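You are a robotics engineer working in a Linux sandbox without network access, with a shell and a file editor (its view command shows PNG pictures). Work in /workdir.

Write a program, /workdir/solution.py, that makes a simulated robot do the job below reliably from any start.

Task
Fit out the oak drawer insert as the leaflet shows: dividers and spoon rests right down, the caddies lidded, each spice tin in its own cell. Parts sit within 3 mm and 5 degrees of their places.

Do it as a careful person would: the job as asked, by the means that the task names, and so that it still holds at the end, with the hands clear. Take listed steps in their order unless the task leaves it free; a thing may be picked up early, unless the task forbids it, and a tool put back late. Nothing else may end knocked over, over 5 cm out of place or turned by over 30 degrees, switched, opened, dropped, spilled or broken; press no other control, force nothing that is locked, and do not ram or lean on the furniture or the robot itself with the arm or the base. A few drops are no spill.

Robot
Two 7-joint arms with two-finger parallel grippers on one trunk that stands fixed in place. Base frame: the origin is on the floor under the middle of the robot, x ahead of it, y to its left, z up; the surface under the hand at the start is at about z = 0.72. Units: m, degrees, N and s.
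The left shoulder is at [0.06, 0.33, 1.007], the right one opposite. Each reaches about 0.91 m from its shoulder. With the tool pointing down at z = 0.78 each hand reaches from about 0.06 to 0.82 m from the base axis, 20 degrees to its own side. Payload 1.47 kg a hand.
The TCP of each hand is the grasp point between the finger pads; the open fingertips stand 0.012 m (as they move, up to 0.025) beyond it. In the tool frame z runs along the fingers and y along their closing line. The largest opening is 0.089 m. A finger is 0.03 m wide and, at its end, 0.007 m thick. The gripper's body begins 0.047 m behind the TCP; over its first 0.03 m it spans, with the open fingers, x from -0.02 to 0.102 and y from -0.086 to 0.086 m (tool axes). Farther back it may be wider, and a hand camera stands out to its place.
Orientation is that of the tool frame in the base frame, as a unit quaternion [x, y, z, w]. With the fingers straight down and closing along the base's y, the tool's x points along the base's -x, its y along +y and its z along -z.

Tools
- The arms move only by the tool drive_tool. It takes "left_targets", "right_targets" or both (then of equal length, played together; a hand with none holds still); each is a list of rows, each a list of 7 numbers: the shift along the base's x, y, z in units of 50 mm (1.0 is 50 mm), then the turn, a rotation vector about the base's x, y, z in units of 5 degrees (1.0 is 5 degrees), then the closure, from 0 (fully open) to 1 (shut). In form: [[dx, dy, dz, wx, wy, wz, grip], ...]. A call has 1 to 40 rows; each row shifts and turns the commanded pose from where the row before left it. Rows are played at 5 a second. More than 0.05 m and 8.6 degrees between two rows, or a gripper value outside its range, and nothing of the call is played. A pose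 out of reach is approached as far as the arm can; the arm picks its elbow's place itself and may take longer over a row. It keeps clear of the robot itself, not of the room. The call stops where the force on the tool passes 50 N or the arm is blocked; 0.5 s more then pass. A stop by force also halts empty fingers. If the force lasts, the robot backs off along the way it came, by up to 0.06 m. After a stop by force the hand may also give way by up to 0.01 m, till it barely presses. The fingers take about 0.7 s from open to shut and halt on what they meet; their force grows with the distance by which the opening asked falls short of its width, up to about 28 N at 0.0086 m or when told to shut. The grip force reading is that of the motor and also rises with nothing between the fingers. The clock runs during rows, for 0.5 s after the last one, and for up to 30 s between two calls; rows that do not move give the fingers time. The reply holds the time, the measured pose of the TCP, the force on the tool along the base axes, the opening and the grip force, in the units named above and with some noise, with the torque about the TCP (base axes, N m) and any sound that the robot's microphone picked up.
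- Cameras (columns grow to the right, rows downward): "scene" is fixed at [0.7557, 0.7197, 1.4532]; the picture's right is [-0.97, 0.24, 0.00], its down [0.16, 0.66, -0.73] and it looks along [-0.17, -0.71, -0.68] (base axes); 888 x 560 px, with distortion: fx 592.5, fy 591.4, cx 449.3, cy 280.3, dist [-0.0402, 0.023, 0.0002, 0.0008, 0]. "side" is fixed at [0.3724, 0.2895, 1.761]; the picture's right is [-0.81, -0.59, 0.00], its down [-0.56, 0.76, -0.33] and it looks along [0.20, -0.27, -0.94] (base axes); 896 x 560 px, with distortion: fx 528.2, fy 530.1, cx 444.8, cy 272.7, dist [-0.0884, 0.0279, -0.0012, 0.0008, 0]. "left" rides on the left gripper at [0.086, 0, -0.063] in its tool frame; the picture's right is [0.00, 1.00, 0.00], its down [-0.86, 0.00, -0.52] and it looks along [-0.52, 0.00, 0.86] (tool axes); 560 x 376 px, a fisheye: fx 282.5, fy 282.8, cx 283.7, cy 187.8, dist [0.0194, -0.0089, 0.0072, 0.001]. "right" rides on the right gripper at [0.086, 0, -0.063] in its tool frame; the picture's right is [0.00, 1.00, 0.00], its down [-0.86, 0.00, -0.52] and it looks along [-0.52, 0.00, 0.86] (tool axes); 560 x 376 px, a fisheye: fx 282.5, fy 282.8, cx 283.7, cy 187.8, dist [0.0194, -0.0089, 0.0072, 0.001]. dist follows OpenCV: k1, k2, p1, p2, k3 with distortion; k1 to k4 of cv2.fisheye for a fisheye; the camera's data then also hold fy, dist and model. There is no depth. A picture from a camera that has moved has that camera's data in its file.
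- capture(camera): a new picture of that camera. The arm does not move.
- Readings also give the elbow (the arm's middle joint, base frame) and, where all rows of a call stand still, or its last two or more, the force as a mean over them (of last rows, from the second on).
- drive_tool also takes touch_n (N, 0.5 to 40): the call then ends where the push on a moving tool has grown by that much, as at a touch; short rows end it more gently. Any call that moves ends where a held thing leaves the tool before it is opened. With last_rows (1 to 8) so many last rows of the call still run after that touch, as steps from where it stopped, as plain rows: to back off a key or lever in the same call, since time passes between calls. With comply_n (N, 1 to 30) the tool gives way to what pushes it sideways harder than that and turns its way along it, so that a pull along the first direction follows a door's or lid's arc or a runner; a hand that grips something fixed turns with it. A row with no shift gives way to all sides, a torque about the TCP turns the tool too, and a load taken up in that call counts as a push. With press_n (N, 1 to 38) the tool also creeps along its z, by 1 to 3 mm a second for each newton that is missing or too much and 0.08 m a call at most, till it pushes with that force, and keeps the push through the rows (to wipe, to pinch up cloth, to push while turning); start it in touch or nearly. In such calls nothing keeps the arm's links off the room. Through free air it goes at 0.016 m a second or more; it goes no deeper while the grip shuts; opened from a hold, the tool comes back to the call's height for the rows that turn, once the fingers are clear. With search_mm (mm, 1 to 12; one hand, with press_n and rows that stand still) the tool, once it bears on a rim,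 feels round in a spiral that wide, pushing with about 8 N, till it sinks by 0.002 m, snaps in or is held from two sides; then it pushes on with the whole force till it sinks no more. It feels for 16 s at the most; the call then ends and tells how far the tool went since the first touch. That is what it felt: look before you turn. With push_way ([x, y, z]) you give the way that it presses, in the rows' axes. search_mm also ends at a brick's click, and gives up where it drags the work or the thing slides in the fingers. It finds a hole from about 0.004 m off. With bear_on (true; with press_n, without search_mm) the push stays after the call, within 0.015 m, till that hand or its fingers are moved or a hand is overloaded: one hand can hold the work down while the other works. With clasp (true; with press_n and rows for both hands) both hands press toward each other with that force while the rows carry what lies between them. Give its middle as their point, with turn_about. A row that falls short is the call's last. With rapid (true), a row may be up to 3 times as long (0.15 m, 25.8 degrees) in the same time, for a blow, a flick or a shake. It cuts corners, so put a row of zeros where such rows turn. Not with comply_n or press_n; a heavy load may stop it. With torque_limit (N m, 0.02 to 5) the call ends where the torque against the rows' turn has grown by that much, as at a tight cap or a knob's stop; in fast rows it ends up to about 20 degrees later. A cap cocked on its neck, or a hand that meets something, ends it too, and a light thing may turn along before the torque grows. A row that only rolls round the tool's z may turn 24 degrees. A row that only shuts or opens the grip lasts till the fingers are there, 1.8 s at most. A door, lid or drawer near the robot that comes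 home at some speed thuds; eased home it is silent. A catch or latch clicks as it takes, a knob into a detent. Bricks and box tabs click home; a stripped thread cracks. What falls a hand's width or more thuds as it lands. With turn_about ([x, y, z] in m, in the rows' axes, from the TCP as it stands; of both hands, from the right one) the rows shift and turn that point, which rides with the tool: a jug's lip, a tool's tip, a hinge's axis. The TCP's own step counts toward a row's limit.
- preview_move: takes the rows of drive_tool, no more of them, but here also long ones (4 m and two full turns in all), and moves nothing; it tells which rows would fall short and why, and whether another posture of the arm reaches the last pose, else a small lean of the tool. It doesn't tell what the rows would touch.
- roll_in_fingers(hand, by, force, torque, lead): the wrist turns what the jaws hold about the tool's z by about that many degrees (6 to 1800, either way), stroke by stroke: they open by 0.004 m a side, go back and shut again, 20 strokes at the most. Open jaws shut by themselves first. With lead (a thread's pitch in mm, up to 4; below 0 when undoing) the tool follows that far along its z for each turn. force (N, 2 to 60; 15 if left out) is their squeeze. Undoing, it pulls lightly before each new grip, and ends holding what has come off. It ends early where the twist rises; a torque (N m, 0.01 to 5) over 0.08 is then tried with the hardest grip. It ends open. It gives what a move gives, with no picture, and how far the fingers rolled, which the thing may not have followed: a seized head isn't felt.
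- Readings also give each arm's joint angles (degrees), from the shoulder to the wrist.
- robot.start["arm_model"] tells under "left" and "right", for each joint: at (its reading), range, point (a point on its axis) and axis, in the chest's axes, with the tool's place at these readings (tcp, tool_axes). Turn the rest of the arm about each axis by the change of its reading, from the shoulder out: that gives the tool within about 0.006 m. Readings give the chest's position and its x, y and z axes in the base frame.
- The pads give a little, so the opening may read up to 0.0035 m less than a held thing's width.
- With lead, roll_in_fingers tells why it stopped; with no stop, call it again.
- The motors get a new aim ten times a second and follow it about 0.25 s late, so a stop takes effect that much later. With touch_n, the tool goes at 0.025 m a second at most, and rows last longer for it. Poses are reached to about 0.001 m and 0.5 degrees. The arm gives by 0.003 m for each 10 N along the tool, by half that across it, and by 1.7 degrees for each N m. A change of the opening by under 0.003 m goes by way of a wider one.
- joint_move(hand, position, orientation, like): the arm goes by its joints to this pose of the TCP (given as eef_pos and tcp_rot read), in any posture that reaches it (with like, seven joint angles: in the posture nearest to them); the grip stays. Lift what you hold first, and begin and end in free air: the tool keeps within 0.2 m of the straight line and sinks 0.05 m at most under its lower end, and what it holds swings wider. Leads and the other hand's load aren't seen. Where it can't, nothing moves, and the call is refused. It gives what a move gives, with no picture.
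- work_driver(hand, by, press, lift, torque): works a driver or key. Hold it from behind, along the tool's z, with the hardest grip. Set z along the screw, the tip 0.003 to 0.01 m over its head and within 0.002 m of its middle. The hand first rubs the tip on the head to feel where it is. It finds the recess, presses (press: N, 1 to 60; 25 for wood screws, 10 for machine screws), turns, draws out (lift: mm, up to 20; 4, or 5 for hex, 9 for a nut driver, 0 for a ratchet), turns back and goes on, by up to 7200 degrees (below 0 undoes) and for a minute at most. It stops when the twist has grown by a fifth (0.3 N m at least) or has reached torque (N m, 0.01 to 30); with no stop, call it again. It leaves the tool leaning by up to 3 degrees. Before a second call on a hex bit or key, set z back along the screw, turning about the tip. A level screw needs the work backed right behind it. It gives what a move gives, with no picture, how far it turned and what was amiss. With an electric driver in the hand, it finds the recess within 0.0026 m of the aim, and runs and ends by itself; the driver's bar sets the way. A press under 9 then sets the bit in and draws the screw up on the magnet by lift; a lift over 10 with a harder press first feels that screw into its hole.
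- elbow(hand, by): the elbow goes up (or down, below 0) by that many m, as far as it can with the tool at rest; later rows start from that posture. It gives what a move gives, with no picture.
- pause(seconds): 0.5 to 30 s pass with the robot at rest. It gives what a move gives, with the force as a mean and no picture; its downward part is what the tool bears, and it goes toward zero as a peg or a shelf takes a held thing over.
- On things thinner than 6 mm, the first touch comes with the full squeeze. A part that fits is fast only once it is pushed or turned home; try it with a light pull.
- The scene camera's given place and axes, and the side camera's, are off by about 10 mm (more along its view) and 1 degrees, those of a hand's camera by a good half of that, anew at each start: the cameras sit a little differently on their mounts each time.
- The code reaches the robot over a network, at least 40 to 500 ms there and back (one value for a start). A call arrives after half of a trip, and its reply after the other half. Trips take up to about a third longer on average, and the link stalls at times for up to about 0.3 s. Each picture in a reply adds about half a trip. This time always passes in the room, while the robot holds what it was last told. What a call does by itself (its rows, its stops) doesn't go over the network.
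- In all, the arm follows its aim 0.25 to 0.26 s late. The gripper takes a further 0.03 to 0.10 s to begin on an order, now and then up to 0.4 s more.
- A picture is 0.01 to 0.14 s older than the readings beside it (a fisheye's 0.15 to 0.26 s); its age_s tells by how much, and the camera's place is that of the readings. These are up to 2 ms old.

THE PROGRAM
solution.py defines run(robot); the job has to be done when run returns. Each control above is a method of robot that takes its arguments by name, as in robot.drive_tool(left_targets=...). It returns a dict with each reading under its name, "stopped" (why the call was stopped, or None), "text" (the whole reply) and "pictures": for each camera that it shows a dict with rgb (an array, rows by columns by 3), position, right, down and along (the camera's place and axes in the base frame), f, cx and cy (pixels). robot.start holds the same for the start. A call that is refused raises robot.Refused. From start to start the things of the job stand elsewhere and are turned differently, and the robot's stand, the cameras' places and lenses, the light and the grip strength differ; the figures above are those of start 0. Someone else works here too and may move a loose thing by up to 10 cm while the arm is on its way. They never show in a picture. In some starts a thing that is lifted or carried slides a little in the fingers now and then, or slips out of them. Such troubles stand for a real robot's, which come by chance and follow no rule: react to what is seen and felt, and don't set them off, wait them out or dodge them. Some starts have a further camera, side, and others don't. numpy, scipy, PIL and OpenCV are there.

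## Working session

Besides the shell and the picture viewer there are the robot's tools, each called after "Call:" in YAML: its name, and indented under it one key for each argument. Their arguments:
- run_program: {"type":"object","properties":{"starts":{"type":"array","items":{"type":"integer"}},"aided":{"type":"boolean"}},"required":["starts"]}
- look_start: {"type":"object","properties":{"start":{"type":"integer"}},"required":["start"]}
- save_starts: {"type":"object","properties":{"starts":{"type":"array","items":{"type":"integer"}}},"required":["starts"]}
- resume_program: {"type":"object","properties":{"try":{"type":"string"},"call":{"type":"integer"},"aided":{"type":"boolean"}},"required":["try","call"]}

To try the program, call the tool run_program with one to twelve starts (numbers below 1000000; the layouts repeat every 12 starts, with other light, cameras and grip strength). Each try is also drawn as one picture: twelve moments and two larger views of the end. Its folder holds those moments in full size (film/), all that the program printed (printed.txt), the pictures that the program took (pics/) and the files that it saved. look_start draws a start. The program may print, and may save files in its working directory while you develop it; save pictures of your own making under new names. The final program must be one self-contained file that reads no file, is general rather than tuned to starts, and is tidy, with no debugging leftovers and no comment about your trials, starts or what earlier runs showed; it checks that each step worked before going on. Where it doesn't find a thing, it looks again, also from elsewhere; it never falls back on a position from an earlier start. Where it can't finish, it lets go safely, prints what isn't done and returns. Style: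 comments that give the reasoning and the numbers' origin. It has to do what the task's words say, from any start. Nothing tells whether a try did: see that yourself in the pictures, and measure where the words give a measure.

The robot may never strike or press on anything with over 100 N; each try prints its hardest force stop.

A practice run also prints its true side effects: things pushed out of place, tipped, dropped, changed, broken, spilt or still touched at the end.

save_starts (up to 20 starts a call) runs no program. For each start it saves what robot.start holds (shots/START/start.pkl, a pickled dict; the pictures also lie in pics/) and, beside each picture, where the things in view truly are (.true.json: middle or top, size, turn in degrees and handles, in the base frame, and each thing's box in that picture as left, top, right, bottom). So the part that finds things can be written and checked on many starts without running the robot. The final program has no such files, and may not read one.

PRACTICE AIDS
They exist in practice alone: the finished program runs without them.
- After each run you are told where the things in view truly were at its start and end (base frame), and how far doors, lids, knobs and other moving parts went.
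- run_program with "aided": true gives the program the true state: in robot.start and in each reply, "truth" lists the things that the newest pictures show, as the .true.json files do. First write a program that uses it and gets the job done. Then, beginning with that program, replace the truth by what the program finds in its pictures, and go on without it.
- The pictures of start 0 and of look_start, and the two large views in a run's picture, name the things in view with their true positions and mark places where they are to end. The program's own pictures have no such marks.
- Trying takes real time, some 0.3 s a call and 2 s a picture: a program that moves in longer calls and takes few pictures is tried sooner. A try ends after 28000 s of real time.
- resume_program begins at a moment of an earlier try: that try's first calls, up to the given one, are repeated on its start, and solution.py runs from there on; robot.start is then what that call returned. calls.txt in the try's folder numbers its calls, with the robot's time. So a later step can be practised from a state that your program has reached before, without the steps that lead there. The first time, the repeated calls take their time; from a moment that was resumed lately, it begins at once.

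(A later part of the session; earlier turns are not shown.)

Call:
run_program:
  starts: [0,12,3,5,7,8,9,11]
  aided: true

```text
start 0: the program ran to its end; ended at 159 s after 91 calls; force stops 0; side effects: none; picture: runs/006_start0/film.png
truly, at the start (base frame, m): oak drawer insert middle [0.571, -0.001, 0.748], turned -104.0 degrees; long divider middle [0.75, -0.01, 0.747], turned -90.0 degrees; cross divider middle [0.615, 0.29, 0.747], turned 0.0 degrees; long divider middle [0.792, -0.01, 0.747], turned -90.0 degrees; cross divider middle [0.615, 0.246, 0.747], turned 0.0 degrees; spoon rest middle [0.5, 0.394, 0.745], turned 17.0 degrees; spoon rest middle [0.578, 0.396, 0.745], turned -3.0 degrees; spoon rest middle [0.81, 0.336, 0.745], turned 7.0 degrees; pepper tin middle [0.427, -0.318, 0.751], turned -61.0 degrees; paprika tin middle [0.607, -0.272, 0.751], turned -94.0 degrees; thyme tin middle [0.54, -0.347, 0.751], turned -89.0 degrees; curry tin middle [0.52, -0.273, 0.751], turned -92.0 degrees; walnut caddy middle [0.694, -0.278, 0.749], turned -85.0 degrees; caddy lid middle [0.773, -0.291, 0.733], turned -92.0 degrees; walnut caddy middle [0.633, -0.378, 0.749], turned -102.0 degrees; caddy lid middle [0.738, -0.397, 0.733], turned -102.0 degrees
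truly, at the end (base frame, m): oak drawer insert middle [0.571, -0.001, 0.748], turned -104.0 degrees; long divider middle [0.75, -0.01, 0.747], turned -90.0 degrees; cross divider middle [0.615, 0.29, 0.747], turned 0.0 degrees; long divider middle [0.792, -0.01, 0.747], turned -90.0 degrees; cross divider middle [0.615, 0.246, 0.747], turned 0.0 degrees; spoon rest middle [0.5, 0.394, 0.745], turned 17.0 degrees; spoon rest middle [0.578, 0.396, 0.745], turned -3.0 degrees; spoon rest middle [0.81, 0.336, 0.745], turned 7.0 degrees; pepper tin middle [0.356, -0.335, 0.748], turned -75.0 degrees; paprika tin middle [0.607, -0.272, 0.751], turned -94.0 degrees; thyme tin middle [0.539, -0.348, 0.751], turned -89.0 degrees; curry tin middle [0.52, -0.273, 0.751], turned -92.0 degrees; walnut caddy middle [0.694, -0.278, 0.749], turned -85.0 degrees; caddy lid middle [0.772, -0.292, 0.733], turned -95.0 degrees; walnut caddy middle [0.632, -0.379, 0.749], turned -102.0 degrees; caddy lid middle [0.737, -0.395, 0.733], turned -103.0 degrees
5, -0.277, 0.8431] err [-0.6, 1.2, -2.1] [-0.01, -0.06, 0.11] F [0.1, 0.1, -1.0] op 0.0158 28.1 j7 -11.0 t 92.9  []
right [0.7315, -0.397, 0.8431] err [-0.5, 0.6, -2.3] [-0.01, -0.06, 0.11] F [-0.5, 0.0, -0.2] op 0.0158 28.4 j7 -23.0 t 95.1  []
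right [0.7315, -0.397, 0.7681] err [-1.4, 2.7, -0.4] [0.1, -0.06, 0.13] F [0.4, 0.6, -0.1] op 0.0158 27.5 j7 -25.7 t 96.4  []
PICK pepper tin g 1 None
right [0.4274, -0.3171, 0.7893] err [0.4, 1.0, 0.6] [-0.16, -0.16, -0.0] F [-0.2, 0.7, 0.8] op 0.0556 27.8 j7 -88.0 t 111.5  []
right [0.427, -0.318, 0.829] err [-0.3, 0.7, 0.8] [-0.16, -0.16, -0.0] F [-0.2, 0.5, 0.6] op 0.0556 0.2 j7 -85.2 t 112.5  []
right [0.427, -0.318, 0.874] err [0.5, 0.7, -41.3] [-0.16, -0.16, -0.0] F [1.6, -0.9, -0.9] op 0.0 22.1 j7 -85.2 t 113.7 stopped in row 1 (right hand): the held thing left the tool; the commanded pose is now the measured one []
LOST [('pepper tin', [0.356, -0.335, 0.748], 89)]
PICK walnut caddy g 1 None
right [0.6351, -0.3773, 0.7862] err [-1.5, -0.8, -0.0] [0.11, -0.01, 0.07] F [0.1, 0.1, -0.2] op 0.0582 27.5 j7 -4.4 t 126.3  []
right [0.633, -0.378, 0.827] err [-0.6, 0.1, 0.4] [0.11, -0.01, 0.07] F [0.8, -0.2, 0.7] op 0.0582 28.0 j7 -2.9 t 127.5  []
right [0.633, -0.378, 0.872] err [-1.9, -2.3, -1.5] [0.01, 0.11, 0.07] F [0.7, -0.5, -0.6] op 0.0582 27.9 j7 -1.7 t 128.5  []
right [0.597, -0.258, 0.872] err [-1.0, -3.9, -0.1] [-0.01, -0.11, -0.06] F [0.1, -0.9, -1.3] op 0.0582 27.8 j7 12.9 t 130.0  []
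right [0.633, -0.378, 0.872] err [-0.1, -3.6, 0.1] [0.11, -0.01, -0.05] F [0.2, -0.7, 0.1] op 0.0582 27.6 j7 -2.2 t 132.2  []
right [0.633, -0.378, 0.797] err [-1.4, -4.5, 0.6] [0.09, -0.24, -0.05] F [0.4, -0.2, 0.0] op 0.0582 27.4 j7 -4.5 t 133.5  []
PICK thyme tin g 1 None
right [0.5416, -0.3464, 0.7903] err [-0.6, -0.3, -0.7] [0.21, 0.09, -0.08] F [0.1, 0.4, 3.2] op 0.0563 27.7 j7 -52.8 t 147.7  []
right [0.54, -0.347, 0.829] err [-4.1, -0.1, -1.8] [0.11, 0.04, 0.03] F [-0.1, -0.4, -0.4] op 0.0563 27.5 j7 -51.0 t 148.9  []
right [0.54, -0.347, 0.874] err [-2.7, -0.2, -3.4] [0.11, 0.04, -0.08] F [-0.4, -0.4, -1.0] op 0.0563 28.0 j7 -49.5 t 150.2  []
right [0.504, -0.227, 0.874] err [-2.8, 0.7, 0.0] [0.21, 0.09, -0.08] F [-0.5, -0.5, -0.8] op 0.0563 27.5 j7 -32.6 t 151.7  []
right [0.54, -0.347, 0.874] err [-2.1, 0.6, -1.5] [0.21, 0.09, 0.03] F [-0.1, -0.1, -0.8] op 0.0563 27.8 j7 -49.3 t 153.2  []
right [0.54, -0.347, 0.799] err [-1.1, -0.1, 0.0] [0.11, 0.04, -0.08] F [0.4, 0.1, -0.6] op 0.0563 28.3 j7 -53.0 t 154.4  []

start 12: the program ran to its end; ended at 172 s after 94 calls; force stops 0; side effects: none; picture: runs/006_start12/film.png
truly, at the start (base frame, m): oak drawer insert middle [0.571, -0.001, 0.748], turned -104.0 degrees; long divider middle [0.75, -0.01, 0.747], turned -90.0 degrees; cross divider middle [0.615, 0.29, 0.747], turned 0.0 degrees; long divider middle [0.792, -0.01, 0.747], turned -90.0 degrees; cross divider middle [0.615, 0.246, 0.747], turned 0.0 degrees; spoon rest middle [0.5, 0.394, 0.745], turned 17.0 degrees; spoon rest middle [0.578, 0.396, 0.745], turned -3.0 degrees; spoon rest middle [0.81, 0.336, 0.745], turned 7.0 degrees; pepper tin middle [0.427, -0.318, 0.751], turned -61.0 degrees; paprika tin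 middle [0.607, -0.272, 0.751], turned -94.0 degrees; thyme tin middle [0.54, -0.347, 0.751], turned -89.0 degrees; curry tin middle [0.52, -0.273, 0.751], turned -92.0 degrees; walnut caddy middle [0.694, -0.278, 0.749], turned -85.0 degrees; caddy lid middle [0.773, -0.291, 0.733], turned -92.0 degrees; walnut caddy middle [0.633, -0.378, 0.749], turned -102.0 degrees; caddy lid middle [0.738, -0.397, 0.733], turned -102.0 degrees
truly, at the end (base frame, m): oak drawer insert middle [0.571, -0.001, 0.748], turned -104.0 degrees; long divider middle [0.75, -0.01, 0.747], turned -90.0 degrees; cross divider middle [0.615, 0.29, 0.747], turned 0.0 degrees; long divider middle [0.792, -0.01, 0.747], turned -90.0 degrees; cross divider middle [0.615, 0.246, 0.747], turned 0.0 degrees; spoon rest middle [0.5, 0.394, 0.745], turned 17.0 degrees; spoon rest middle [0.578, 0.396, 0.745], turned -3.0 degrees; spoon rest middle [0.81, 0.336, 0.745], turned 7.0 degrees; pepper tin middle [0.426, -0.317, 0.751], turned -61.0 degrees; paprika tin middle [0.607, -0.272, 0.751], turned -94.0 degrees; thyme tin middle [0.54, -0.347, 0.751], turned -89.0 degrees; curry tin middle [0.52, -0.273, 0.751], turned -92.0 degrees; walnut caddy middle [0.694, -0.278, 0.749], turned -85.0 degrees; caddy lid middle [0.773, -0.291, 0.733], turned -93.0 degrees; walnut caddy middle [0.634, -0.377, 0.749], turned -102.0 degrees; caddy lid middle [0.74, -0.397, 0.733], turned -103.0 degrees
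t 93.1  []
right [0.7315, -0.397, 0.7681] err [-1.0, 1.1, -0.1] [0.0, 0.0, 0.0] F [-0.7, 0.1, 0.6] op 0.0156 25.3 j7 -30.2 t 95.2  []
PICK pepper tin g 1 None
right [0.4281, -0.3197, 0.7909] err [-0.5, 1.2, -0.1] [-0.16, -0.16, -0.16] F [-0.9, -0.2, 2.0] op 0.0553 24.9 j7 -88.8 t 110.7  []
right [0.427, -0.318, 0.829] err [-1.3, 2.1, -0.2] [-0.16, -0.16, -0.16] F [-0.1, 0.5, -0.1] op 0.0553 24.1 j7 -82.2 t 112.7  []
right [0.427, -0.318, 0.874] err [-0.7, 1.7, -0.1] [-0.08, -0.24, -0.16] F [-0.1, 0.4, -0.5] op 0.0553 25.1 j7 -78.9 t 113.8  []
right [0.391, -0.198, 0.874] err [0.0, 0.9, -0.2] [-0.08, -0.24, -0.08] F [0.2, -0.8, -0.3] op 0.0553 24.8 j7 -62.0 t 116.1  []
right [0.427, -0.318, 0.874] err [-1.1, 2.4, -1.1] [0.0, 0.0, -0.0] F [-0.3, -0.5, -0.7] op 0.0553 25.3 j7 -79.9 t 118.5  []
right [0.427, -0.318, 0.799] err [-1.8, 2.0, -0.7] [0.08, -0.08, -0.0] F [0.5, -0.5, -0.5] op 0.0553 24.4 j7 -87.2 t 119.8  []
PICK walnut caddy g 1 None
right [0.6333, -0.3766, 0.7864] err [-0.2, -0.6, 0.4] [0.14, 0.22, -0.17] F [0.4, 1.4, -0.2] op 0.0578 24.8 j7 -10.4 t 135.7  []
right [0.633, -0.378, 0.827] err [-0.3, -0.3, -1.7] [0.04, 0.34, -0.06] F [-0.2, 0.8, -0.6] op 0.0578 24.1 j7 -9.6 t 136.8  []
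right [0.633, -0.378, 0.872] err [0.3, 0.6, -0.9] [0.04, 0.34, -0.06] F [-0.5, 0.9, -0.7] op 0.0578 25.0 j7 -7.3 t 137.9  []
right [0.597, -0.258, 0.872] err [0.9, -0.3, -0.2] [0.02, 0.23, -0.17] F [0.4, 0.9, -0.5] op 0.0578 25.2 j7 6.5 t 140.3  []
right [0.633, -0.378, 0.872] err [0.0, 1.9, -0.5] [0.02, 0.23, -0.17] F [0.2, -1.0, -0.4] op 0.0578 24.6 j7 -6.9 t 142.6  []
right [0.633, -0.378, 0.797] err [-0.2, 0.2, 0.6] [0.14, 0.22, -0.17] F [1.1, 0.2, -0.4] op 0.0578 25.1 j7 -10.6 t 144.7  []
PICK thyme tin g 1 None
right [0.5398, -0.3469, 0.7876] err [0.7, -0.1, 1.1] [-0.19, 0.17, -0.08] F [-1.2, -0.3, -0.5] op 0.0562 24.9 j7 -58.9 t 158.7  []
right [0.54, -0.347, 0.829] err [-0.5, 0.9, -0.9] [-0.19, 0.17, -0.08] F [-0.4, 0.7, -1.1] op 0.0562 25.3 j7 -55.4 t 160.7  []
right [0.54, -0.347, 0.874] err [0.4, 0.5, -0.1] [-0.19, 0.17, -0.08] F [-0.8, 0.1, -0.9] op 0.0562 24.3 j7 -52.2 t 161.9  []
right [0.504, -0.227, 0.874] err [0.7, -0.8, 0.2] [-0.19, 0.17, -0.23] F [0.2, -0.5, -1.9] op 0.0562 24.7 j7 -34.0 t 163.5  []
right [0.54, -0.347, 0.874] err [0.3, -0.2, -0.3] [-0.09, 0.21, -0.08] F [-0.4, -0.4, -0.2] op 0.0562 24.7 j7 -52.9 t 165.0  []
right [0.54, -0.347, 0.799] err [0.3, -0.2, 0.3] [-0.19, 0.17, -0.08] F [0.7, -0.3, -0.8] op 0.0562 24.5 j7 -58.4 t 166.4  []

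start 3: the program ran to its end; ended at 151 s after 94 calls; force stops 0; side effects: none; picture: runs/006_start3/film.png
truly, at the start (base frame, m): oak drawer insert middle [0.577, -0.003, 0.748], turned -85.0 degrees; long divider middle [0.75, -0.01, 0.747], turned -90.0 degrees; cross divider middle [0.615, 0.29, 0.747], turned 0.0 degrees; long divider middle [0.792, -0.01, 0.747], turned -90.0 degrees; cross divider middle [0.615, 0.246, 0.747], turned 0.0 degrees; spoon rest middle [0.506, 0.365, 0.745], turned -27.0 degrees; spoon rest middle [0.605, 0.367, 0.745], turned -24.0 degrees; spoon rest middle [0.768, 0.377, 0.745], turned -11.0 degrees; pepper tin middle [0.429, -0.313, 0.751], turned -128.0 degrees; paprika tin middle [0.608, -0.29, 0.751], turned -107.0 degrees; thyme tin middle [0.547, -0.387, 0.751], turned -54.0 degrees; curry tin middle [0.523, -0.275, 0.751], turned -90.0 degrees; walnut caddy middle [0.693, -0.291, 0.749], turned -91.0 degrees; caddy lid middle [0.776, -0.257, 0.733], turned -103.0 degrees; walnut caddy middle [0.648, -0.377, 0.749], turned -74.0 degrees; caddy lid middle [0.743, -0.401, 0.733], turned -74.0 degrees
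truly, at the end (base frame, m): oak drawer insert middle [0.577, -0.003, 0.748], turned -85.0 degrees; long divider middle [0.75, -0.01, 0.747], turned -90.0 degrees; cross divider middle [0.615, 0.29, 0.747], turned 0.0 degrees; long divider middle [0.792, -0.01, 0.747], turned -90.0 degrees; cross divider middle [0.615, 0.246, 0.747], turned 0.0 degrees; spoon rest middle [0.506, 0.365, 0.745], turned -27.0 degrees; spoon rest middle [0.605, 0.367, 0.745], turned -24.0 degrees; spoon rest middle [0.768, 0.377, 0.745], turned -11.0 degrees; pepper tin middle [0.43, -0.314, 0.751], turned -127.0 degrees; paprika tin middle [0.608, -0.29, 0.751], turned -107.0 degrees; thyme tin middle [0.547, -0.387, 0.751], turned -54.0 degrees; curry tin middle [0.523, -0.275, 0.751], turned -90.0 degrees; walnut caddy middle [0.693, -0.291, 0.749], turned -91.0 degrees; caddy lid middle [0.776, -0.257, 0.733], turned -105.0 degrees; walnut caddy middle [0.648, -0.377, 0.749], turned -74.0 degrees; caddy lid middle [0.744, -0.402, 0.733], turned -74.0 degrees
j7 -30.4 t 83.5  []
right [0.7365, -0.401, 0.7681] err [0.8, 0.0, 0.8] [0.0, 0.05, -0.0] F [0.7, 0.5, -0.9] op 0.0156 27.7 j7 -33.9 t 85.4  []
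PICK pepper tin g 1 None
right [0.431, -0.3126, 0.7901] err [-0.5, -1.1, -1.5] [0.08, -0.08, -0.16] F [-0.2, -0.5, 0.4] op 0.0557 27.7 j7 -90.8 t 98.6  []
right [0.429, -0.313, 0.829] err [-1.4, -0.7, -2.9] [0.16, 0.0, -0.16] F [1.0, 0.5, -0.6] op 0.0557 27.5 j7 -80.2 t 99.5  []
right [0.429, -0.313, 0.874] err [-0.2, -0.2, -3.0] [0.08, -0.08, -0.16] F [0.4, -0.8, -0.8] op 0.0557 27.6 j7 -75.3 t 100.5  []
right [0.393, -0.193, 0.874] err [0.1, 0.6, -1.5] [0.08, -0.08, -0.16] F [0.7, -0.6, -0.7] op 0.0557 28.0 j7 -57.9 t 101.9  []
right [0.429, -0.313, 0.874] err [-0.4, -1.6, -0.9] [0.16, 0.0, -0.16] F [0.2, -0.4, 0.2] op 0.0557 27.7 j7 -75.4 t 104.0  []
right [0.429, -0.313, 0.799] err [0.0, -1.1, 0.1] [0.08, -0.08, -0.16] F [0.8, 0.0, -0.5] op 0.0557 28.0 j7 -87.1 t 105.1  []
PICK walnut caddy g 1 None
right [0.6489, -0.3758, 0.7886] err [-1.1, -0.2, -1.3] [0.13, -0.1, -0.13] F [-0.3, 0.6, 0.9] op 0.058 27.9 j7 -44.2 t 120.3  []
right [0.648, -0.377, 0.827] err [0.2, -0.6, -1.3] [0.13, -0.1, -0.13] F [-0.4, -0.2, -0.3] op 0.058 28.2 j7 -42.5 t 121.4  []
right [0.648, -0.377, 0.872] err [-0.7, -1.3, -0.4] [0.13, -0.1, -0.13] F [0.1, -0.7, -0.1] op 0.058 27.4 j7 -41.2 t 122.6  []
right [0.612, -0.257, 0.872] err [0.8, -2.6, -0.6] [0.13, -0.1, -0.13] F [0.2, 0.0, -0.4] op 0.058 27.9 j7 -28.9 t 124.7  []
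right [0.648, -0.377, 0.872] err [0.8, -0.1, -0.5] [0.24, -0.08, 0.1] F [-0.4, 0.5, 0.2] op 0.058 27.6 j7 -41.3 t 126.0  []
right [0.648, -0.377, 0.797] err [-1.6, -1.9, 0.1] [0.13, -0.1, -0.13] F [0.3, 0.8, -0.8] op 0.058 27.6 j7 -43.8 t 128.0  []
PICK thyme tin g 1 None
right [0.5468, -0.3862, 0.7885] err [-0.4, -0.4, -0.7] [-0.11, -0.04, -0.33] F [-1.2, 0.0, 0.1] op 0.0556 27.9 j7 -73.2 t 139.4  []
right [0.547, -0.387, 0.829] err [0.7, 0.3, -0.6] [0.0, 0.0, -0.33] F [0.1, -0.1, -1.3] op 0.0556 27.8 j7 -70.0 t 140.4  []
right [0.547, -0.387, 0.874] err [0.7, 1.0, 0.6] [-0.11, -0.04, -0.23] F [-0.3, -0.1, -0.5] op 0.0556 28.1 j7 -65.2 t 141.3  []
right [0.511, -0.267, 0.874] err [1.4, 0.1, -1.4] [-0.11, -0.04, -0.33] F [-1.0, 0.0, -0.5] op 0.0556 27.8 j7 -44.3 t 142.7  []
right [0.547, -0.387, 0.874] err [0.8, -0.5, -1.1] [0.0, 0.0, -0.23] F [-0.6, 0.1, -1.2] op 0.0556 27.4 j7 -65.4 t 144.1  []
right [0.547, -0.387, 0.799] err [0.7, -1.7, -2.6] [0.0, 0.0, -0.33] F [0.2, 0.3, -1.3] op 0.0556 27.5 j7 -72.9 t 145.4  []

start 5: the program ran to its end; ended at 135 s after 90 calls; force stops 0; side effects: none; picture: runs/006_start5/film.png
truly, at the start (base frame, m): oak drawer insert middle [0.548, 0.003, 0.748], turned -97.0 degrees; long divider middle [0.75, -0.01, 0.747], turned -90.0 degrees; cross divider middle [0.615, 0.29, 0.747], turned 0.0 degrees; long divider middle [0.792, -0.01, 0.747], turned -90.0 degrees; cross divider middle [0.615, 0.246, 0.747], turned 0.0 degrees; spoon rest middle [0.506, 0.391, 0.745], turned -11.0 degrees; spoon rest middle [0.634, 0.396, 0.745], turned -12.0 degrees; spoon rest middle [0.771, 0.315, 0.745], turned 21.0 degrees; pepper tin middle [0.387, -0.356, 0.751], turned -83.0 degrees; paprika tin middle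 [0.603, -0.264, 0.751], turned -81.0 degrees; thyme tin middle [0.542, -0.399, 0.751], turned -61.0 degrees; curry tin middle [0.476, -0.269, 0.751], turned -93.0 degrees; walnut caddy middle [0.692, -0.283, 0.749], turned -109.0 degrees; caddy lid middle [0.776, -0.269, 0.733], turned -85.0 degrees; walnut caddy middle [0.668, -0.412, 0.749], turned -61.0 degrees; caddy lid middle [0.761, -0.393, 0.733], turned -81.0 degrees
truly, at the end (base frame, m): oak drawer insert middle [0.548, 0.003, 0.748], turned -97.0 degrees; long divider middle [0.75, -0.01, 0.747], turned -90.0 degrees; cross divider middle [0.615, 0.29, 0.747], turned 0.0 degrees; long divider middle [0.792, -0.01, 0.747], turned -90.0 degrees; cross divider middle [0.615, 0.246, 0.747], turned 0.0 degrees; spoon rest middle [0.506, 0.391, 0.745], turned -11.0 degrees; spoon rest middle [0.634, 0.396, 0.745], turned -12.0 degrees; spoon rest middle [0.771, 0.315, 0.745], turned 21.0 degrees; pepper tin middle [0.387, -0.356, 0.751], turned -82.0 degrees; paprika tin middle [0.603, -0.264, 0.751], turned -81.0 degrees; thyme tin middle [0.541, -0.398, 0.751], turned -60.0 degrees; curry tin middle [0.476, -0.269, 0.751], turned -93.0 degrees; walnut caddy middle [0.692, -0.283, 0.749], turned -109.0 degrees; caddy lid middle [0.775, -0.266, 0.733], turned -83.0 degrees; walnut caddy middle [0.668, -0.412, 0.749], turned -61.0 degrees; caddy lid middle [0.762, -0.39, 0.733], turned -79.0 degrees
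.11, -0.0] F [-0.6, -0.4, 0.7] op 0.0158 13.2 j7 19.3 t 73.9  []
right [0.7185, -0.273, 0.8431] err [-0.8, 0.8, 2.5] [0.02, -0.0, -0.11] F [0.2, -0.1, 0.0] op 0.0158 13.5 j7 33.5 t 75.9  []
right [0.7545, -0.393, 0.8431] err [1.1, 3.6, -1.0] [0.1, 0.0, 0.13] F [0.7, -0.1, 0.2] op 0.0158 13.1 j7 19.2 t 77.1  []
right [0.7545, -0.393, 0.7681] err [1.8, 1.8, -1.0] [0.0, 0.0, 0.0] F [0.5, 0.1, 0.3] op 0.0158 13.6 j7 21.3 t 78.9  []
PICK pepper tin g 1 None
right [0.3886, -0.3561, 0.7887] err [-1.3, -0.4, -0.4] [-0.08, -0.24, -0.16] F [-0.1, 0.1, -0.9] op 0.0558 27.5 j7 -52.8 t 92.8  []
right [0.387, -0.356, 0.829] err [-0.7, -0.9, -1.3] [-0.24, -0.24, -0.16] F [0.2, 0.7, -1.1] op 0.0558 28.1 j7 -55.6 t 93.7  []
right [0.387, -0.356, 0.874] err [-3.9, 0.2, -0.4] [-0.24, -0.24, -0.16] F [0.2, 0.4, -0.9] op 0.0558 28.1 j7 -56.9 t 94.5  []
right [0.351, -0.236, 0.874] err [0.1, -1.5, 3.5] [-0.08, -0.08, -0.16] F [0.2, 1.1, -0.9] op 0.0558 28.1 j7 -40.6 t 96.5  []
right [0.387, -0.356, 0.874] err [-2.0, 1.1, -1.3] [-0.24, -0.24, -0.16] F [1.1, 0.0, -0.1] op 0.0558 28.5 j7 -56.8 t 98.5  []
right [0.387, -0.356, 0.799] err [-1.4, -1.5, -1.9] [-0.08, -0.24, -0.16] F [0.5, 0.8, -1.3] op 0.0558 27.8 j7 -53.9 t 100.2  []
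PICK walnut caddy g 1 stopped in row 3 (right hand): the arm was blocked (forearm on something outside); the commanded pose is now the measured one
right [0.6698, -0.4092, 0.8078] err [0.0, -0.2, 0.2] [0.0, 0.0, 0.0] F [-0.7, 0.1, 0.0] op 0.0 22.9 j7 -13.3 t 112.4  []
right [0.668, -0.412, 0.827] err [-0.5, 0.4, -0.6] [0.0, 0.0, 0.0] F [0.6, 0.2, -0.1] op 0.0 22.0 j7 -14.0 t 113.2  []
LOST [('walnut caddy', [0.692, -0.283, 0.749], 0), ('walnut caddy', [0.668, -0.412, 0.749], 0)]
PICK thyme tin g 1 None
right [0.5381, -0.3985, 0.7883] err [1.1, -0.1, 1.0] [-0.11, -0.04, -0.23] F [-0.5, -0.4, -0.8] op 0.0558 27.8 j7 -23.7 t 122.9  []
right [0.542, -0.399, 0.829] err [0.3, -1.2, 3.5] [-0.11, -0.04, -0.23] F [-0.4, -0.4, -0.8] op 0.0558 28.4 j7 -28.1 t 123.9  []
right [0.542, -0.399, 0.874] err [0.3, 2.4, 3.6] [-0.11, -0.04, -0.23] F [-0.5, 0.4, -1.1] op 0.0558 27.8 j7 -31.1 t 124.7  []
right [0.506, -0.279, 0.874] err [0.8, -0.1, 0.3] [-0.11, -0.04, -0.23] F [0.5, -0.5, -0.5] op 0.0558 27.9 j7 -20.7 t 126.7  []
right [0.542, -0.399, 0.874] err [-2.7, -1.4, -2.8] [0.0, 0.0, -0.08] F [-0.1, 0.0, 0.0] op 0.0558 27.1 j7 -31.8 t 128.7  []
right [0.542, -0.399, 0.799] err [0.9, -1.2, -1.3] [0.0, 0.0, -0.08] F [0.5, -1.7, -1.2] op 0.0558 27.3 j7 -24.9 t 130.4  []

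start 7: the program ran to its end; ended at 170 s after 94 calls; force stops 0; side effects: none; picture: runs/006_start7/film.png
truly, at the start (base frame, m): oak drawer insert middle [0.581, 0.005, 0.748], turned -98.0 degrees; long divider middle [0.75, -0.01, 0.747], turned -90.0 degrees; cross divider middle [0.615, 0.29, 0.747], turned 0.0 degrees; long divider middle [0.792, -0.01, 0.747], turned -90.0 degrees; cross divider middle [0.615, 0.246, 0.747], turned 0.0 degrees; spoon rest middle [0.434, 0.364, 0.745], turned -28.0 degrees; spoon rest middle [0.558, 0.356, 0.745], turned 37.0 degrees; spoon rest middle [0.806, 0.361, 0.745], turned 1.0 degrees; pepper tin middle [0.426, -0.352, 0.751], turned -67.0 degrees; paprika tin middle [0.619, -0.284, 0.751], turned -89.0 degrees; thyme tin middle [0.509, -0.395, 0.751], turned -98.0 degrees; curry tin middle [0.478, -0.26, 0.751], turned -100.0 degrees; walnut caddy middle [0.696, -0.282, 0.749], turned -95.0 degrees; caddy lid middle [0.777, -0.256, 0.733], turned -96.0 degrees; walnut caddy middle [0.674, -0.416, 0.749], turned -92.0 degrees; caddy lid middle [0.758, -0.412, 0.733], turned -82.0 degrees
truly, at the end (base frame, m): oak drawer insert middle [0.581, 0.005, 0.748], turned -98.0 degrees; long divider middle [0.75, -0.01, 0.747], turned -90.0 degrees; cross divider middle [0.615, 0.29, 0.747], turned 0.0 degrees; long divider middle [0.792, -0.01, 0.747], turned -90.0 degrees; cross divider middle [0.615, 0.246, 0.747], turned 0.0 degrees; spoon rest middle [0.434, 0.364, 0.745], turned -28.0 degrees; spoon rest middle [0.558, 0.356, 0.745], turned 37.0 degrees; spoon rest middle [0.806, 0.361, 0.745], turned 1.0 degrees; pepper tin middle [0.425, -0.353, 0.751], turned -67.0 degrees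; paprika tin middle [0.619, -0.284, 0.751], turned -89.0 degrees; thyme tin middle [0.507, -0.394, 0.751], turned -100.0 degrees; curry tin middle [0.478, -0.26, 0.751], turned -100.0 degrees; walnut caddy middle [0.696, -0.282, 0.749], turned -95.0 degrees; caddy lid middle [0.777, -0.251, 0.733], turned -97.0 degrees; walnut caddy middle [0.675, -0.417, 0.749], turned -92.0 degrees; caddy lid middle [0.757, -0.405, 0.733], turned -81.0 degrees
157 27.9 j7 -25.2 t 94.0  []
right [0.7515, -0.412, 0.7681] err [-2.0, 1.3, -2.3] [0.0, 0.0, 0.0] F [0.2, 0.1, -0.1] op 0.0157 28.1 j7 -28.7 t 96.1  []
PICK pepper tin g 1 None
right [0.4264, -0.3522, 0.7901] err [0.0, -0.1, 0.4] [-0.16, -0.0, -0.0] F [-0.3, -0.1, 0.7] op 0.0561 27.7 j7 -93.8 t 111.1  []
right [0.426, -0.352, 0.829] err [0.0, -0.4, -0.7] [-0.24, 0.08, -0.0] F [0.9, 0.6, -0.3] op 0.0561 27.2 j7 -89.4 t 112.4  []
right [0.426, -0.352, 0.874] err [-1.0, 0.5, -0.3] [-0.24, -0.08, -0.0] F [0.9, 0.4, -0.2] op 0.0561 27.7 j7 -85.5 t 113.5  []
right [0.39, -0.232, 0.874] err [-0.2, 2.0, -1.3] [-0.32, -0.0, -0.0] F [0.2, -0.4, -0.6] op 0.0561 27.8 j7 -67.4 t 115.1  []
right [0.426, -0.352, 0.874] err [-0.1, -1.2, -2.5] [-0.24, 0.08, -0.0] F [-0.3, 0.0, -1.4] op 0.0561 28.1 j7 -86.3 t 116.7  []
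right [0.426, -0.352, 0.799] err [-2.9, -1.0, 0.5] [-0.16, -0.0, -0.0] F [-0.7, -0.2, -0.7] op 0.0561 27.8 j7 -92.2 t 118.0  []
PICK walnut caddy g 1 None
right [0.6726, -0.4162, 0.786] err [-0.1, 0.4, -1.1] [0.0, 0.0, 0.05] F [0.4, 0.3, 0.4] op 0.0581 27.4 j7 -23.1 t 134.4  []
right [0.674, -0.416, 0.827] err [0.2, 1.7, -1.5] [0.0, 0.0, 0.05] F [0.5, 0.2, 0.0] op 0.0581 27.8 j7 -21.6 t 135.7  []
right [0.674, -0.416, 0.872] err [-0.7, 0.4, -3.3] [0.0, 0.0, 0.05] F [-0.2, 0.6, -0.3] op 0.0581 27.8 j7 -20.2 t 137.6  []
right [0.638, -0.296, 0.872] err [1.6, -1.0, -0.9] [0.0, 0.0, 0.05] F [-0.6, 0.6, 0.1] op 0.0581 27.3 j7 -8.7 t 139.9  []
right [0.674, -0.416, 0.872] err [-0.7, -1.0, -1.3] [0.11, -0.0, 0.17] F [0.1, 0.7, -2.1] op 0.0581 28.0 j7 -21.1 t 141.5  []
right [0.674, -0.416, 0.797] err [1.4, -1.9, -2.2] [0.0, 0.0, 0.05] F [-0.7, -1.0, -0.8] op 0.0581 27.7 j7 -22.7 t 143.0  []
PICK thyme tin g 1 None
right [0.5066, -0.3953, 0.7877] err [-0.3, -0.1, 0.6] [-0.11, -0.04, 0.03] F [0.4, -0.2, -0.5] op 0.0557 28.2 j7 -64.5 t 156.7  []
right [0.509, -0.395, 0.829] err [-1.4, 0.7, -2.3] [-0.04, 0.11, 0.03] F [0.1, 0.4, -0.9] op 0.0557 27.7 j7 -60.1 t 157.8  []
right [0.509, -0.395, 0.874] err [-0.8, 1.4, -1.7] [-0.11, -0.04, 0.03] F [-0.5, 0.2, -0.5] op 0.0557 27.8 j7 -55.9 t 159.8  []
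right [0.473, -0.275, 0.874] err [-0.6, 0.7, -0.7] [-0.11, -0.04, 0.03] F [-0.9, 0.0, -1.0] op 0.0557 27.6 j7 -35.9 t 161.5  []
right [0.509, -0.395, 0.874] err [0.6, -0.1, 0.5] [-0.11, -0.04, 0.03] F [0.8, -0.8, -1.3] op 0.0557 27.6 j7 -56.0 t 163.1  []
right [0.509, -0.395, 0.799] err [0.0, 0.2, 0.7] [-0.11, -0.04, 0.03] F [0.3, -1.0, -1.8] op 0.0553 26.6 j7 -64.4 t 164.4  []

start 8: the program ran to its end; ended at 157 s after 94 calls; force stops 0; side effects: none; picture: runs/006_start8/film.png
truly, at the start (base frame, m): oak drawer insert middle [0.6, -0.01, 0.748], turned -95.0 degrees; long divider middle [0.75, -0.01, 0.747], turned -90.0 degrees; cross divider middle [0.615, 0.29, 0.747], turned 0.0 degrees; long divider middle [0.792, -0.01, 0.747], turned -90.0 degrees; cross divider middle [0.615, 0.246, 0.747], turned 0.0 degrees; spoon rest middle [0.546, 0.353, 0.745], turned 28.0 degrees; spoon rest middle [0.628, 0.368, 0.745], turned -1.0 degrees; spoon rest middle [0.625, 0.426, 0.745], turned -32.0 degrees; pepper tin middle [0.424, -0.337, 0.751], turned -71.0 degrees; paprika tin middle [0.606, -0.265, 0.751], turned -84.0 degrees; thyme tin middle [0.516, -0.371, 0.751], turned -64.0 degrees; curry tin middle [0.513, -0.285, 0.751], turned -87.0 degrees; walnut caddy middle [0.685, -0.265, 0.749], turned -87.0 degrees; caddy lid middle [0.783, -0.275, 0.733], turned -83.0 degrees; walnut caddy middle [0.61, -0.405, 0.749], turned -62.0 degrees; caddy lid middle [0.762, -0.414, 0.733], turned -91.0 degrees
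truly, at the end (base frame, m): oak drawer insert middle [0.6, -0.01, 0.748], turned -95.0 degrees; long divider middle [0.75, -0.01, 0.747], turned -90.0 degrees; cross divider middle [0.615, 0.29, 0.747], turned 0.0 degrees; long divider middle [0.792, -0.01, 0.747], turned -90.0 degrees; cross divider middle [0.615, 0.246, 0.747], turned 0.0 degrees; spoon rest middle [0.546, 0.353, 0.745], turned 28.0 degrees; spoon rest middle [0.628, 0.368, 0.745], turned -1.0 degrees; spoon rest middle [0.625, 0.426, 0.745], turned -32.0 degrees; pepper tin middle [0.424, -0.338, 0.751], turned -71.0 degrees; paprika tin middle [0.606, -0.265, 0.751], turned -84.0 degrees; thyme tin middle [0.515, -0.37, 0.751], turned -64.0 degrees; curry tin middle [0.513, -0.285, 0.751], turned -87.0 degrees; walnut caddy middle [0.685, -0.265, 0.749], turned -87.0 degrees; caddy lid middle [0.764, -0.336, 0.733], turned -83.0 degrees; walnut caddy middle [0.608, -0.406, 0.749], turned -62.0 degrees; caddy lid middle [0.763, -0.415, 0.733], turned -91.0 degrees
]
right [0.7555, -0.414, 0.7681] err [2.0, -1.4, -1.6] [0.02, 0.0, -0.11] F [0.3, 0.2, 0.3] op 0.016 20.4 j7 -29.8 t 88.3  []
PICK pepper tin g 1 None
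right [0.4248, -0.3391, 0.7892] err [-0.5, 1.5, 0.3] [-0.08, -0.08, 0.16] F [-0.8, 0.8, -0.2] op 0.0559 19.8 j7 -91.7 t 102.1  []
right [0.424, -0.337, 0.829] err [-0.9, 0.3, 0.2] [-0.08, -0.08, 0.16] F [-0.6, -0.7, -0.2] op 0.0559 19.7 j7 -85.4 t 103.1  []
right [0.424, -0.337, 0.874] err [-1.0, 0.0, -1.0] [-0.08, -0.08, 0.16] F [-0.1, 0.7, -1.6] op 0.0559 20.2 j7 -81.5 t 104.1  []
right [0.388, -0.217, 0.874] err [-0.5, -0.6, -2.6] [-0.08, -0.08, 0.16] F [0.1, -0.3, -1.2] op 0.0559 20.3 j7 -64.0 t 106.2  []
right [0.424, -0.337, 0.874] err [0.0, 0.0, -3.0] [-0.08, -0.08, 0.16] F [0.2, -0.2, -0.8] op 0.0559 19.9 j7 -82.1 t 107.8  []
right [0.424, -0.337, 0.799] err [-1.2, 0.6, -0.3] [-0.08, -0.24, 0.16] F [-0.1, -0.1, -0.4] op 0.0559 20.0 j7 -89.5 t 109.0  []
PICK walnut caddy g 1 None
right [0.61, -0.4047, 0.787] err [-0.4, 0.4, 0.7] [-0.14, 0.08, -0.23] F [-0.6, -0.2, -0.2] op 0.0578 20.5 j7 -52.8 t 124.6  []
right [0.61, -0.405, 0.827] err [0.3, -0.3, 0.8] [-0.14, 0.08, -0.23] F [0.2, -0.1, -0.1] op 0.0578 20.1 j7 -50.7 t 125.8  []
right [0.61, -0.405, 0.872] err [-0.8, -1.6, -0.4] [-0.03, 0.11, -0.23] F [0.1, -0.8, -0.8] op 0.0578 20.0 j7 -49.3 t 127.6  []
right [0.574, -0.285, 0.872] err [-0.5, -2.7, -2.0] [-0.11, -0.03, -0.23] F [0.2, 0.3, -0.7] op 0.0578 19.7 j7 -33.1 t 129.0  []
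right [0.61, -0.405, 0.872] err [-2.0, -1.9, -1.2] [0.0, 0.0, -0.09] F [-0.2, -0.1, -1.0] op 0.0578 20.1 j7 -49.6 t 130.4  []
right [0.61, -0.405, 0.797] err [-1.5, -2.2, 1.7] [-0.11, -0.03, -0.23] F [-0.1, -0.1, -0.5] op 0.0578 20.0 j7 -52.7 t 131.6  []
PICK thyme tin g 1 None
right [0.5157, -0.3708, 0.7888] err [-0.7, -0.2, 1.2] [-0.02, -0.26, 0.03] F [-0.4, -0.2, 0.6] op 0.0561 20.0 j7 -63.3 t 144.4  []
right [0.516, -0.371, 0.829] err [-1.2, -0.4, 1.8] [-0.02, -0.26, 0.03] F [-0.1, 1.3, -0.2] op 0.0561 20.0 j7 -58.5 t 145.4  []
right [0.516, -0.371, 0.874] err [-1.7, -1.4, 1.8] [-0.02, -0.26, 0.03] F [-0.5, 0.5, -0.3] op 0.0561 20.2 j7 -53.9 t 146.4  []
right [0.48, -0.251, 0.874] err [-1.8, -0.4, 1.2] [0.06, 0.15, -0.08] F [0.5, -0.5, -0.5] op 0.0561 19.3 j7 -33.7 t 148.6  []
right [0.516, -0.371, 0.874] err [-1.1, 1.6, -0.1] [0.06, 0.15, 0.03] F [0.3, 0.4, -1.2] op 0.0561 19.4 j7 -53.4 t 150.7  []
right [0.516, -0.371, 0.799] err [-1.5, 0.2, 1.4] [0.0, 0.0, -0.08] F [0.6, 0.3, -0.3] op 0.0561 19.3 j7 -62.5 t 151.9  []

start 9: the program ran to its end; ended at 135 s after 94 calls; force stops 0; side effects: none; picture: runs/006_start9/film.png
truly, at the start (base frame, m): oak drawer insert middle [0.549, -0.022, 0.748], turned -94.0 degrees; long divider middle [0.75, -0.01, 0.747], turned -90.0 degrees; cross divider middle [0.615, 0.29, 0.747], turned 0.0 degrees; long divider middle [0.792, -0.01, 0.747], turned -90.0 degrees; cross divider middle [0.615, 0.246, 0.747], turned 0.0 degrees; spoon rest middle [0.424, 0.354, 0.745], turned 37.0 degrees; spoon rest middle [0.573, 0.392, 0.745], turned 9.0 degrees; spoon rest middle [0.726, 0.394, 0.745], turned -18.0 degrees; pepper tin middle [0.508, -0.41, 0.751], turned -79.0 degrees; paprika tin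 middle [0.596, -0.281, 0.751], turned -99.0 degrees; thyme tin middle [0.606, -0.406, 0.751], turned -89.0 degrees; curry tin middle [0.425, -0.282, 0.751], turned -111.0 degrees; walnut caddy middle [0.705, -0.288, 0.749], turned -82.0 degrees; caddy lid middle [0.791, -0.286, 0.733], turned -95.0 degrees; walnut caddy middle [0.687, -0.397, 0.749], turned -79.0 degrees; caddy lid middle [0.781, -0.37, 0.733], turned -87.0 degrees
truly, at the end (base frame, m): oak drawer insert middle [0.549, -0.022, 0.748], turned -94.0 degrees; long divider middle [0.75, -0.01, 0.747], turned -90.0 degrees; cross divider middle [0.615, 0.29, 0.747], turned 0.0 degrees; long divider middle [0.792, -0.01, 0.747], turned -90.0 degrees; cross divider middle [0.615, 0.246, 0.747], turned 0.0 degrees; spoon rest middle [0.424, 0.354, 0.745], turned 37.0 degrees; spoon rest middle [0.573, 0.392, 0.745], turned 9.0 degrees; spoon rest middle [0.726, 0.394, 0.745], turned -18.0 degrees; pepper tin middle [0.507, -0.409, 0.751], turned -79.0 degrees; paprika tin middle [0.596, -0.281, 0.751], turned -99.0 degrees; thyme tin middle [0.604, -0.407, 0.751], turned -89.0 degrees; curry tin middle [0.425, -0.282, 0.751], turned -111.0 degrees; walnut caddy middle [0.705, -0.288, 0.749], turned -82.0 degrees; caddy lid middle [0.791, -0.281, 0.733], turned -95.0 degrees; walnut caddy middle [0.688, -0.397, 0.749], turned -79.0 degrees; caddy lid middle [0.781, -0.37, 0.733], turned -86.0 degrees
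-0.9] op 0.0162 12.3 j7 -20.3 t 75.0  []
right [0.7745, -0.37, 0.7681] err [0.6, 0.0, 0.1] [0.0, 0.0, 0.0] F [0.5, -0.4, -0.7] op 0.0162 12.7 j7 -23.3 t 76.7  []
PICK pepper tin g 1 None
right [0.5066, -0.41, 0.7897] err [1.9, -0.5, -1.8] [0.24, 0.24, 0.32] F [-0.2, -0.8, -0.9] op 0.0548 28.0 j7 -110.3 t 89.2  []
right [0.508, -0.41, 0.829] err [1.6, -0.4, -0.6] [0.08, 0.24, 0.32] F [1.5, 0.0, 0.1] op 0.0548 27.6 j7 -106.7 t 89.9  []
right [0.508, -0.41, 0.874] err [1.8, -0.9, -0.5] [-0.0, 0.32, 0.16] F [0.2, -0.6, -1.1] op 0.0548 28.1 j7 -103.0 t 90.7  []
right [0.472, -0.29, 0.874] err [1.5, 0.6, -0.4] [-0.08, 0.08, 0.16] F [-0.2, 0.4, -0.6] op 0.0548 27.3 j7 -83.3 t 91.9  []
right [0.508, -0.41, 0.874] err [0.4, 1.2, 0.9] [-0.16, -0.0, 0.16] F [0.1, -0.6, -0.4] op 0.0548 27.5 j7 -102.3 t 93.8  []
right [0.508, -0.41, 0.799] err [0.8, 1.1, -0.2] [-0.16, -0.0, 0.16] F [0.6, 0.3, -0.7] op 0.0548 27.5 j7 -109.0 t 94.8  []
PICK walnut caddy g 1 None
right [0.6872, -0.3971, 0.7893] err [0.4, -0.4, -1.1] [0.13, -0.1, 0.02] F [-0.1, -0.3, 0.2] op 0.058 28.2 j7 -33.2 t 107.6  []
right [0.687, -0.397, 0.827] err [-0.6, -0.8, -3.5] [0.13, -0.1, 0.02] F [0.1, -0.4, -0.7] op 0.058 27.4 j7 -32.9 t 109.2  []
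right [0.687, -0.397, 0.872] err [-1.8, -0.1, -4.8] [0.1, 0.13, 0.14] F [-1.0, 0.2, -1.4] op 0.058 28.0 j7 -31.4 t 110.0  []
right [0.651, -0.277, 0.872] err [-0.9, -1.9, -3.0] [0.13, -0.1, 0.02] F [-0.2, 0.6, -0.9] op 0.058 27.7 j7 -20.5 t 111.9  []
right [0.687, -0.397, 0.872] err [0.5, 2.5, -1.1] [0.13, -0.1, 0.02] F [-0.1, -0.5, -0.5] op 0.058 28.0 j7 -30.8 t 113.8  []
right [0.687, -0.397, 0.797] err [0.3, 0.7, -0.8] [0.13, -0.1, 0.02] F [0.6, 0.5, -0.5] op 0.058 27.9 j7 -33.4 t 115.6  []
PICK thyme tin g 1 None
right [0.6047, -0.4063, 0.7864] err [1.1, 1.1, -1.2] [0.11, 0.04, 0.28] F [-1.0, -0.2, -0.5] op 0.0558 28.2 j7 -68.3 t 125.8  []
right [0.606, -0.406, 0.829] err [-0.5, -0.8, -0.7] [0.11, 0.04, 0.28] F [0.8, 0.0, -1.6] op 0.0558 27.7 j7 -67.0 t 126.8  []
right [0.606, -0.406, 0.874] err [-1.4, 0.0, -1.2] [0.11, 0.04, 0.28] F [-0.6, 0.1, -0.8] op 0.0558 27.7 j7 -64.6 t 127.7  []
right [0.57, -0.286, 0.874] err [-0.7, 0.2, -1.2] [0.04, -0.11, 0.18] F [0.3, -0.6, -1.4] op 0.0558 27.9 j7 -48.0 t 128.9  []
right [0.606, -0.406, 0.874] err [2.0, 0.0, -1.3] [0.04, -0.11, 0.28] F [-0.7, 0.3, -1.3] op 0.0558 27.2 j7 -64.6 t 130.2  []
right [0.606, -0.406, 0.799] err [-0.8, -2.0, -0.2] [0.15, -0.06, 0.28] F [-0.6, 0.4, -1.5] op 0.0558 27.6 j7 -67.9 t 131.3  []

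start 11: the program ran to its end; ended at 134 s after 90 calls; force stops 0; side effects: none; picture: runs/006_start11/film.png
truly, at the start (base frame, m): oak drawer insert middle [0.571, -0.001, 0.748], turned -81.0 degrees; long divider middle [0.75, -0.01, 0.747], turned -90.0 degrees; cross divider middle [0.615, 0.29, 0.747], turned 0.0 degrees; long divider middle [0.792, -0.01, 0.747], turned -90.0 degrees; cross divider middle [0.615, 0.246, 0.747], turned 0.0 degrees; spoon rest middle [0.454, 0.272, 0.745], turned 33.0 degrees; spoon rest middle [0.625, 0.372, 0.745], turned 17.0 degrees; spoon rest middle [0.757, 0.39, 0.745], turned -22.0 degrees; pepper tin middle [0.402, -0.307, 0.751], turned -93.0 degrees; paprika tin middle [0.611, -0.292, 0.751], turned -102.0 degrees; thyme tin middle [0.524, -0.373, 0.751], turned -117.0 degrees; curry tin middle [0.5, -0.28, 0.751], turned -77.0 degrees; walnut caddy middle [0.696, -0.294, 0.749], turned -90.0 degrees; caddy lid middle [0.787, -0.28, 0.733], turned -87.0 degrees; walnut caddy middle [0.635, -0.401, 0.749], turned -88.0 degrees; caddy lid middle [0.75, -0.399, 0.733], turned -91.0 degrees
truly, at the end (base frame, m): oak drawer insert middle [0.571, -0.001, 0.748], turned -81.0 degrees; long divider middle [0.75, -0.01, 0.747], turned -90.0 degrees; cross divider middle [0.615, 0.29, 0.747], turned 0.0 degrees; long divider middle [0.792, -0.01, 0.747], turned -90.0 degrees; cross divider middle [0.615, 0.246, 0.747], turned 0.0 degrees; spoon rest middle [0.454, 0.272, 0.745], turned 33.0 degrees; spoon rest middle [0.625, 0.372, 0.745], turned 17.0 degrees; spoon rest middle [0.757, 0.39, 0.745], turned -22.0 degrees; pepper tin middle [0.403, -0.306, 0.751], turned -93.0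 degrees; paprika tin middle [0.611, -0.292, 0.751], turned -102.0 degrees; thyme tin middle [0.523, -0.372, 0.751], turned -117.0 degrees; curry tin middle [0.5, -0.28, 0.751], turned -77.0 degrees; walnut caddy middle [0.696, -0.294, 0.749], turned -90.0 degrees; caddy lid middle [0.785, -0.276, 0.733], turned -86.0 degrees; walnut caddy middle [0.64, -0.41, 0.749], turned -94.0 degrees; caddy lid middle [0.75, -0.398, 0.733], turned -91.0 degrees
3, -1.9] [0.11, -0.06, 0.01] F [-0.4, 0.1, 0.0] op 0.0161 27.7 j7 -29.1 t 73.8  []
right [0.7435, -0.399, 0.8431] err [0.1, -4.2, -0.6] [0.0, -0.17, -0.0] F [0.1, 0.7, 0.3] op 0.0161 27.5 j7 -27.2 t 74.8  []
right [0.7075, -0.279, 0.8431] err [1.5, -4.5, 0.2] [0.11, -0.06, 0.01] F [-0.2, -0.3, -0.5] op 0.0161 28.1 j7 -16.4 t 76.9  []
right [0.7435, -0.399, 0.8431] err [1.3, -1.9, 2.7] [0.11, -0.06, 0.01] F [-0.1, 0.0, -1.1] op 0.0161 27.9 j7 -26.3 t 78.9  []
right [0.7435, -0.399, 0.7681] err [1.0, -0.6, 4.1] [0.11, -0.06, 0.01] F [-0.3, 0.2, -0.6] op 0.0161 27.9 j7 -29.9 t 80.1  []
PICK pepper tin g 1 None
right [0.4029, -0.3059, 0.7889] err [0.6, -1.6, 0.3] [0.0, 0.0, -0.16] F [0.3, 0.5, 1.3] op 0.0561 27.8 j7 -82.8 t 93.1  []
right [0.402, -0.307, 0.829] err [0.9, -1.0, 2.2] [0.0, 0.0, -0.16] F [0.3, -0.4, -1.0] op 0.0561 27.9 j7 -77.0 t 94.0  []
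right [0.402, -0.307, 0.874] err [0.2, -2.3, 2.2] [0.0, 0.0, -0.16] F [0.1, -0.7, -0.2] op 0.0561 27.3 j7 -74.7 t 94.8  []
right [0.366, -0.187, 0.874] err [-2.1, -2.8, 1.1] [0.0, 0.0, -0.16] F [0.4, 0.2, -1.0] op 0.0561 28.1 j7 -57.9 t 96.8  []
right [0.402, -0.307, 0.874] err [1.5, 0.7, 1.1] [0.0, 0.0, -0.16] F [-0.5, 1.0, -1.5] op 0.0561 27.6 j7 -74.3 t 98.8  []
right [0.402, -0.307, 0.799] err [-0.1, -0.2, -0.9] [0.0, 0.0, -0.16] F [-0.6, -0.4, 0.2] op 0.0561 28.3 j7 -80.7 t 99.9  []
PICK walnut caddy g 1 None
right [0.6347, -0.3991, 0.7851] err [1.0, -0.7, 1.3] [-0.0, 0.11, 0.29] F [1.9, -0.1, -0.2] op 0.0579 27.8 j7 -28.5 t 113.5  []
right [0.635, -0.401, 0.827] err [1.8, -0.3, -0.0] [0.0, 0.0, 0.29] F [-0.9, 0.4, 0.2] op 0.0473 0.1 j7 -26.6 t 114.5  []
LOST [('walnut caddy', [0.696, -0.294, 0.749], 0), ('walnut caddy', [0.64, -0.41, 0.749], 0)]
PICK thyme tin g 1 None
right [0.5235, -0.372, 0.7893] err [0.8, -0.5, 0.7] [0.11, 0.04, 0.13] F [-1.2, -0.7, 0.6] op 0.0556 27.3 j7 -63.9 t 124.3  []
right [0.524, -0.373, 0.829] err [1.6, -1.0, 1.1] [0.11, 0.04, 0.13] F [-0.8, 0.6, -0.2] op 0.0556 28.0 j7 -59.9 t 125.3  []
right [0.524, -0.373, 0.874] err [3.5, -0.7, 1.1] [0.11, 0.04, 0.18] F [0.5, 0.0, -1.7] op 0.0556 27.6 j7 -55.9 t 126.2  []
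right [0.488, -0.253, 0.874] err [2.8, 1.4, -1.2] [0.0, 0.0, 0.13] F [0.5, 0.0, -1.4] op 0.0556 28.2 j7 -35.7 t 127.4  []
right [0.524, -0.373, 0.874] err [0.2, -1.2, 2.5] [0.11, 0.04, 0.18] F [-0.3, -0.1, -1.2] op 0.0556 28.0 j7 -56.0 t 128.7  []
right [0.524, -0.373, 0.799] err [-0.1, 0.4, 1.2] [0.04, -0.11, 0.03] F [-0.2, 1.1, -1.2] op 0.0556 27.7 j7 -63.3 t 129.8  []
```

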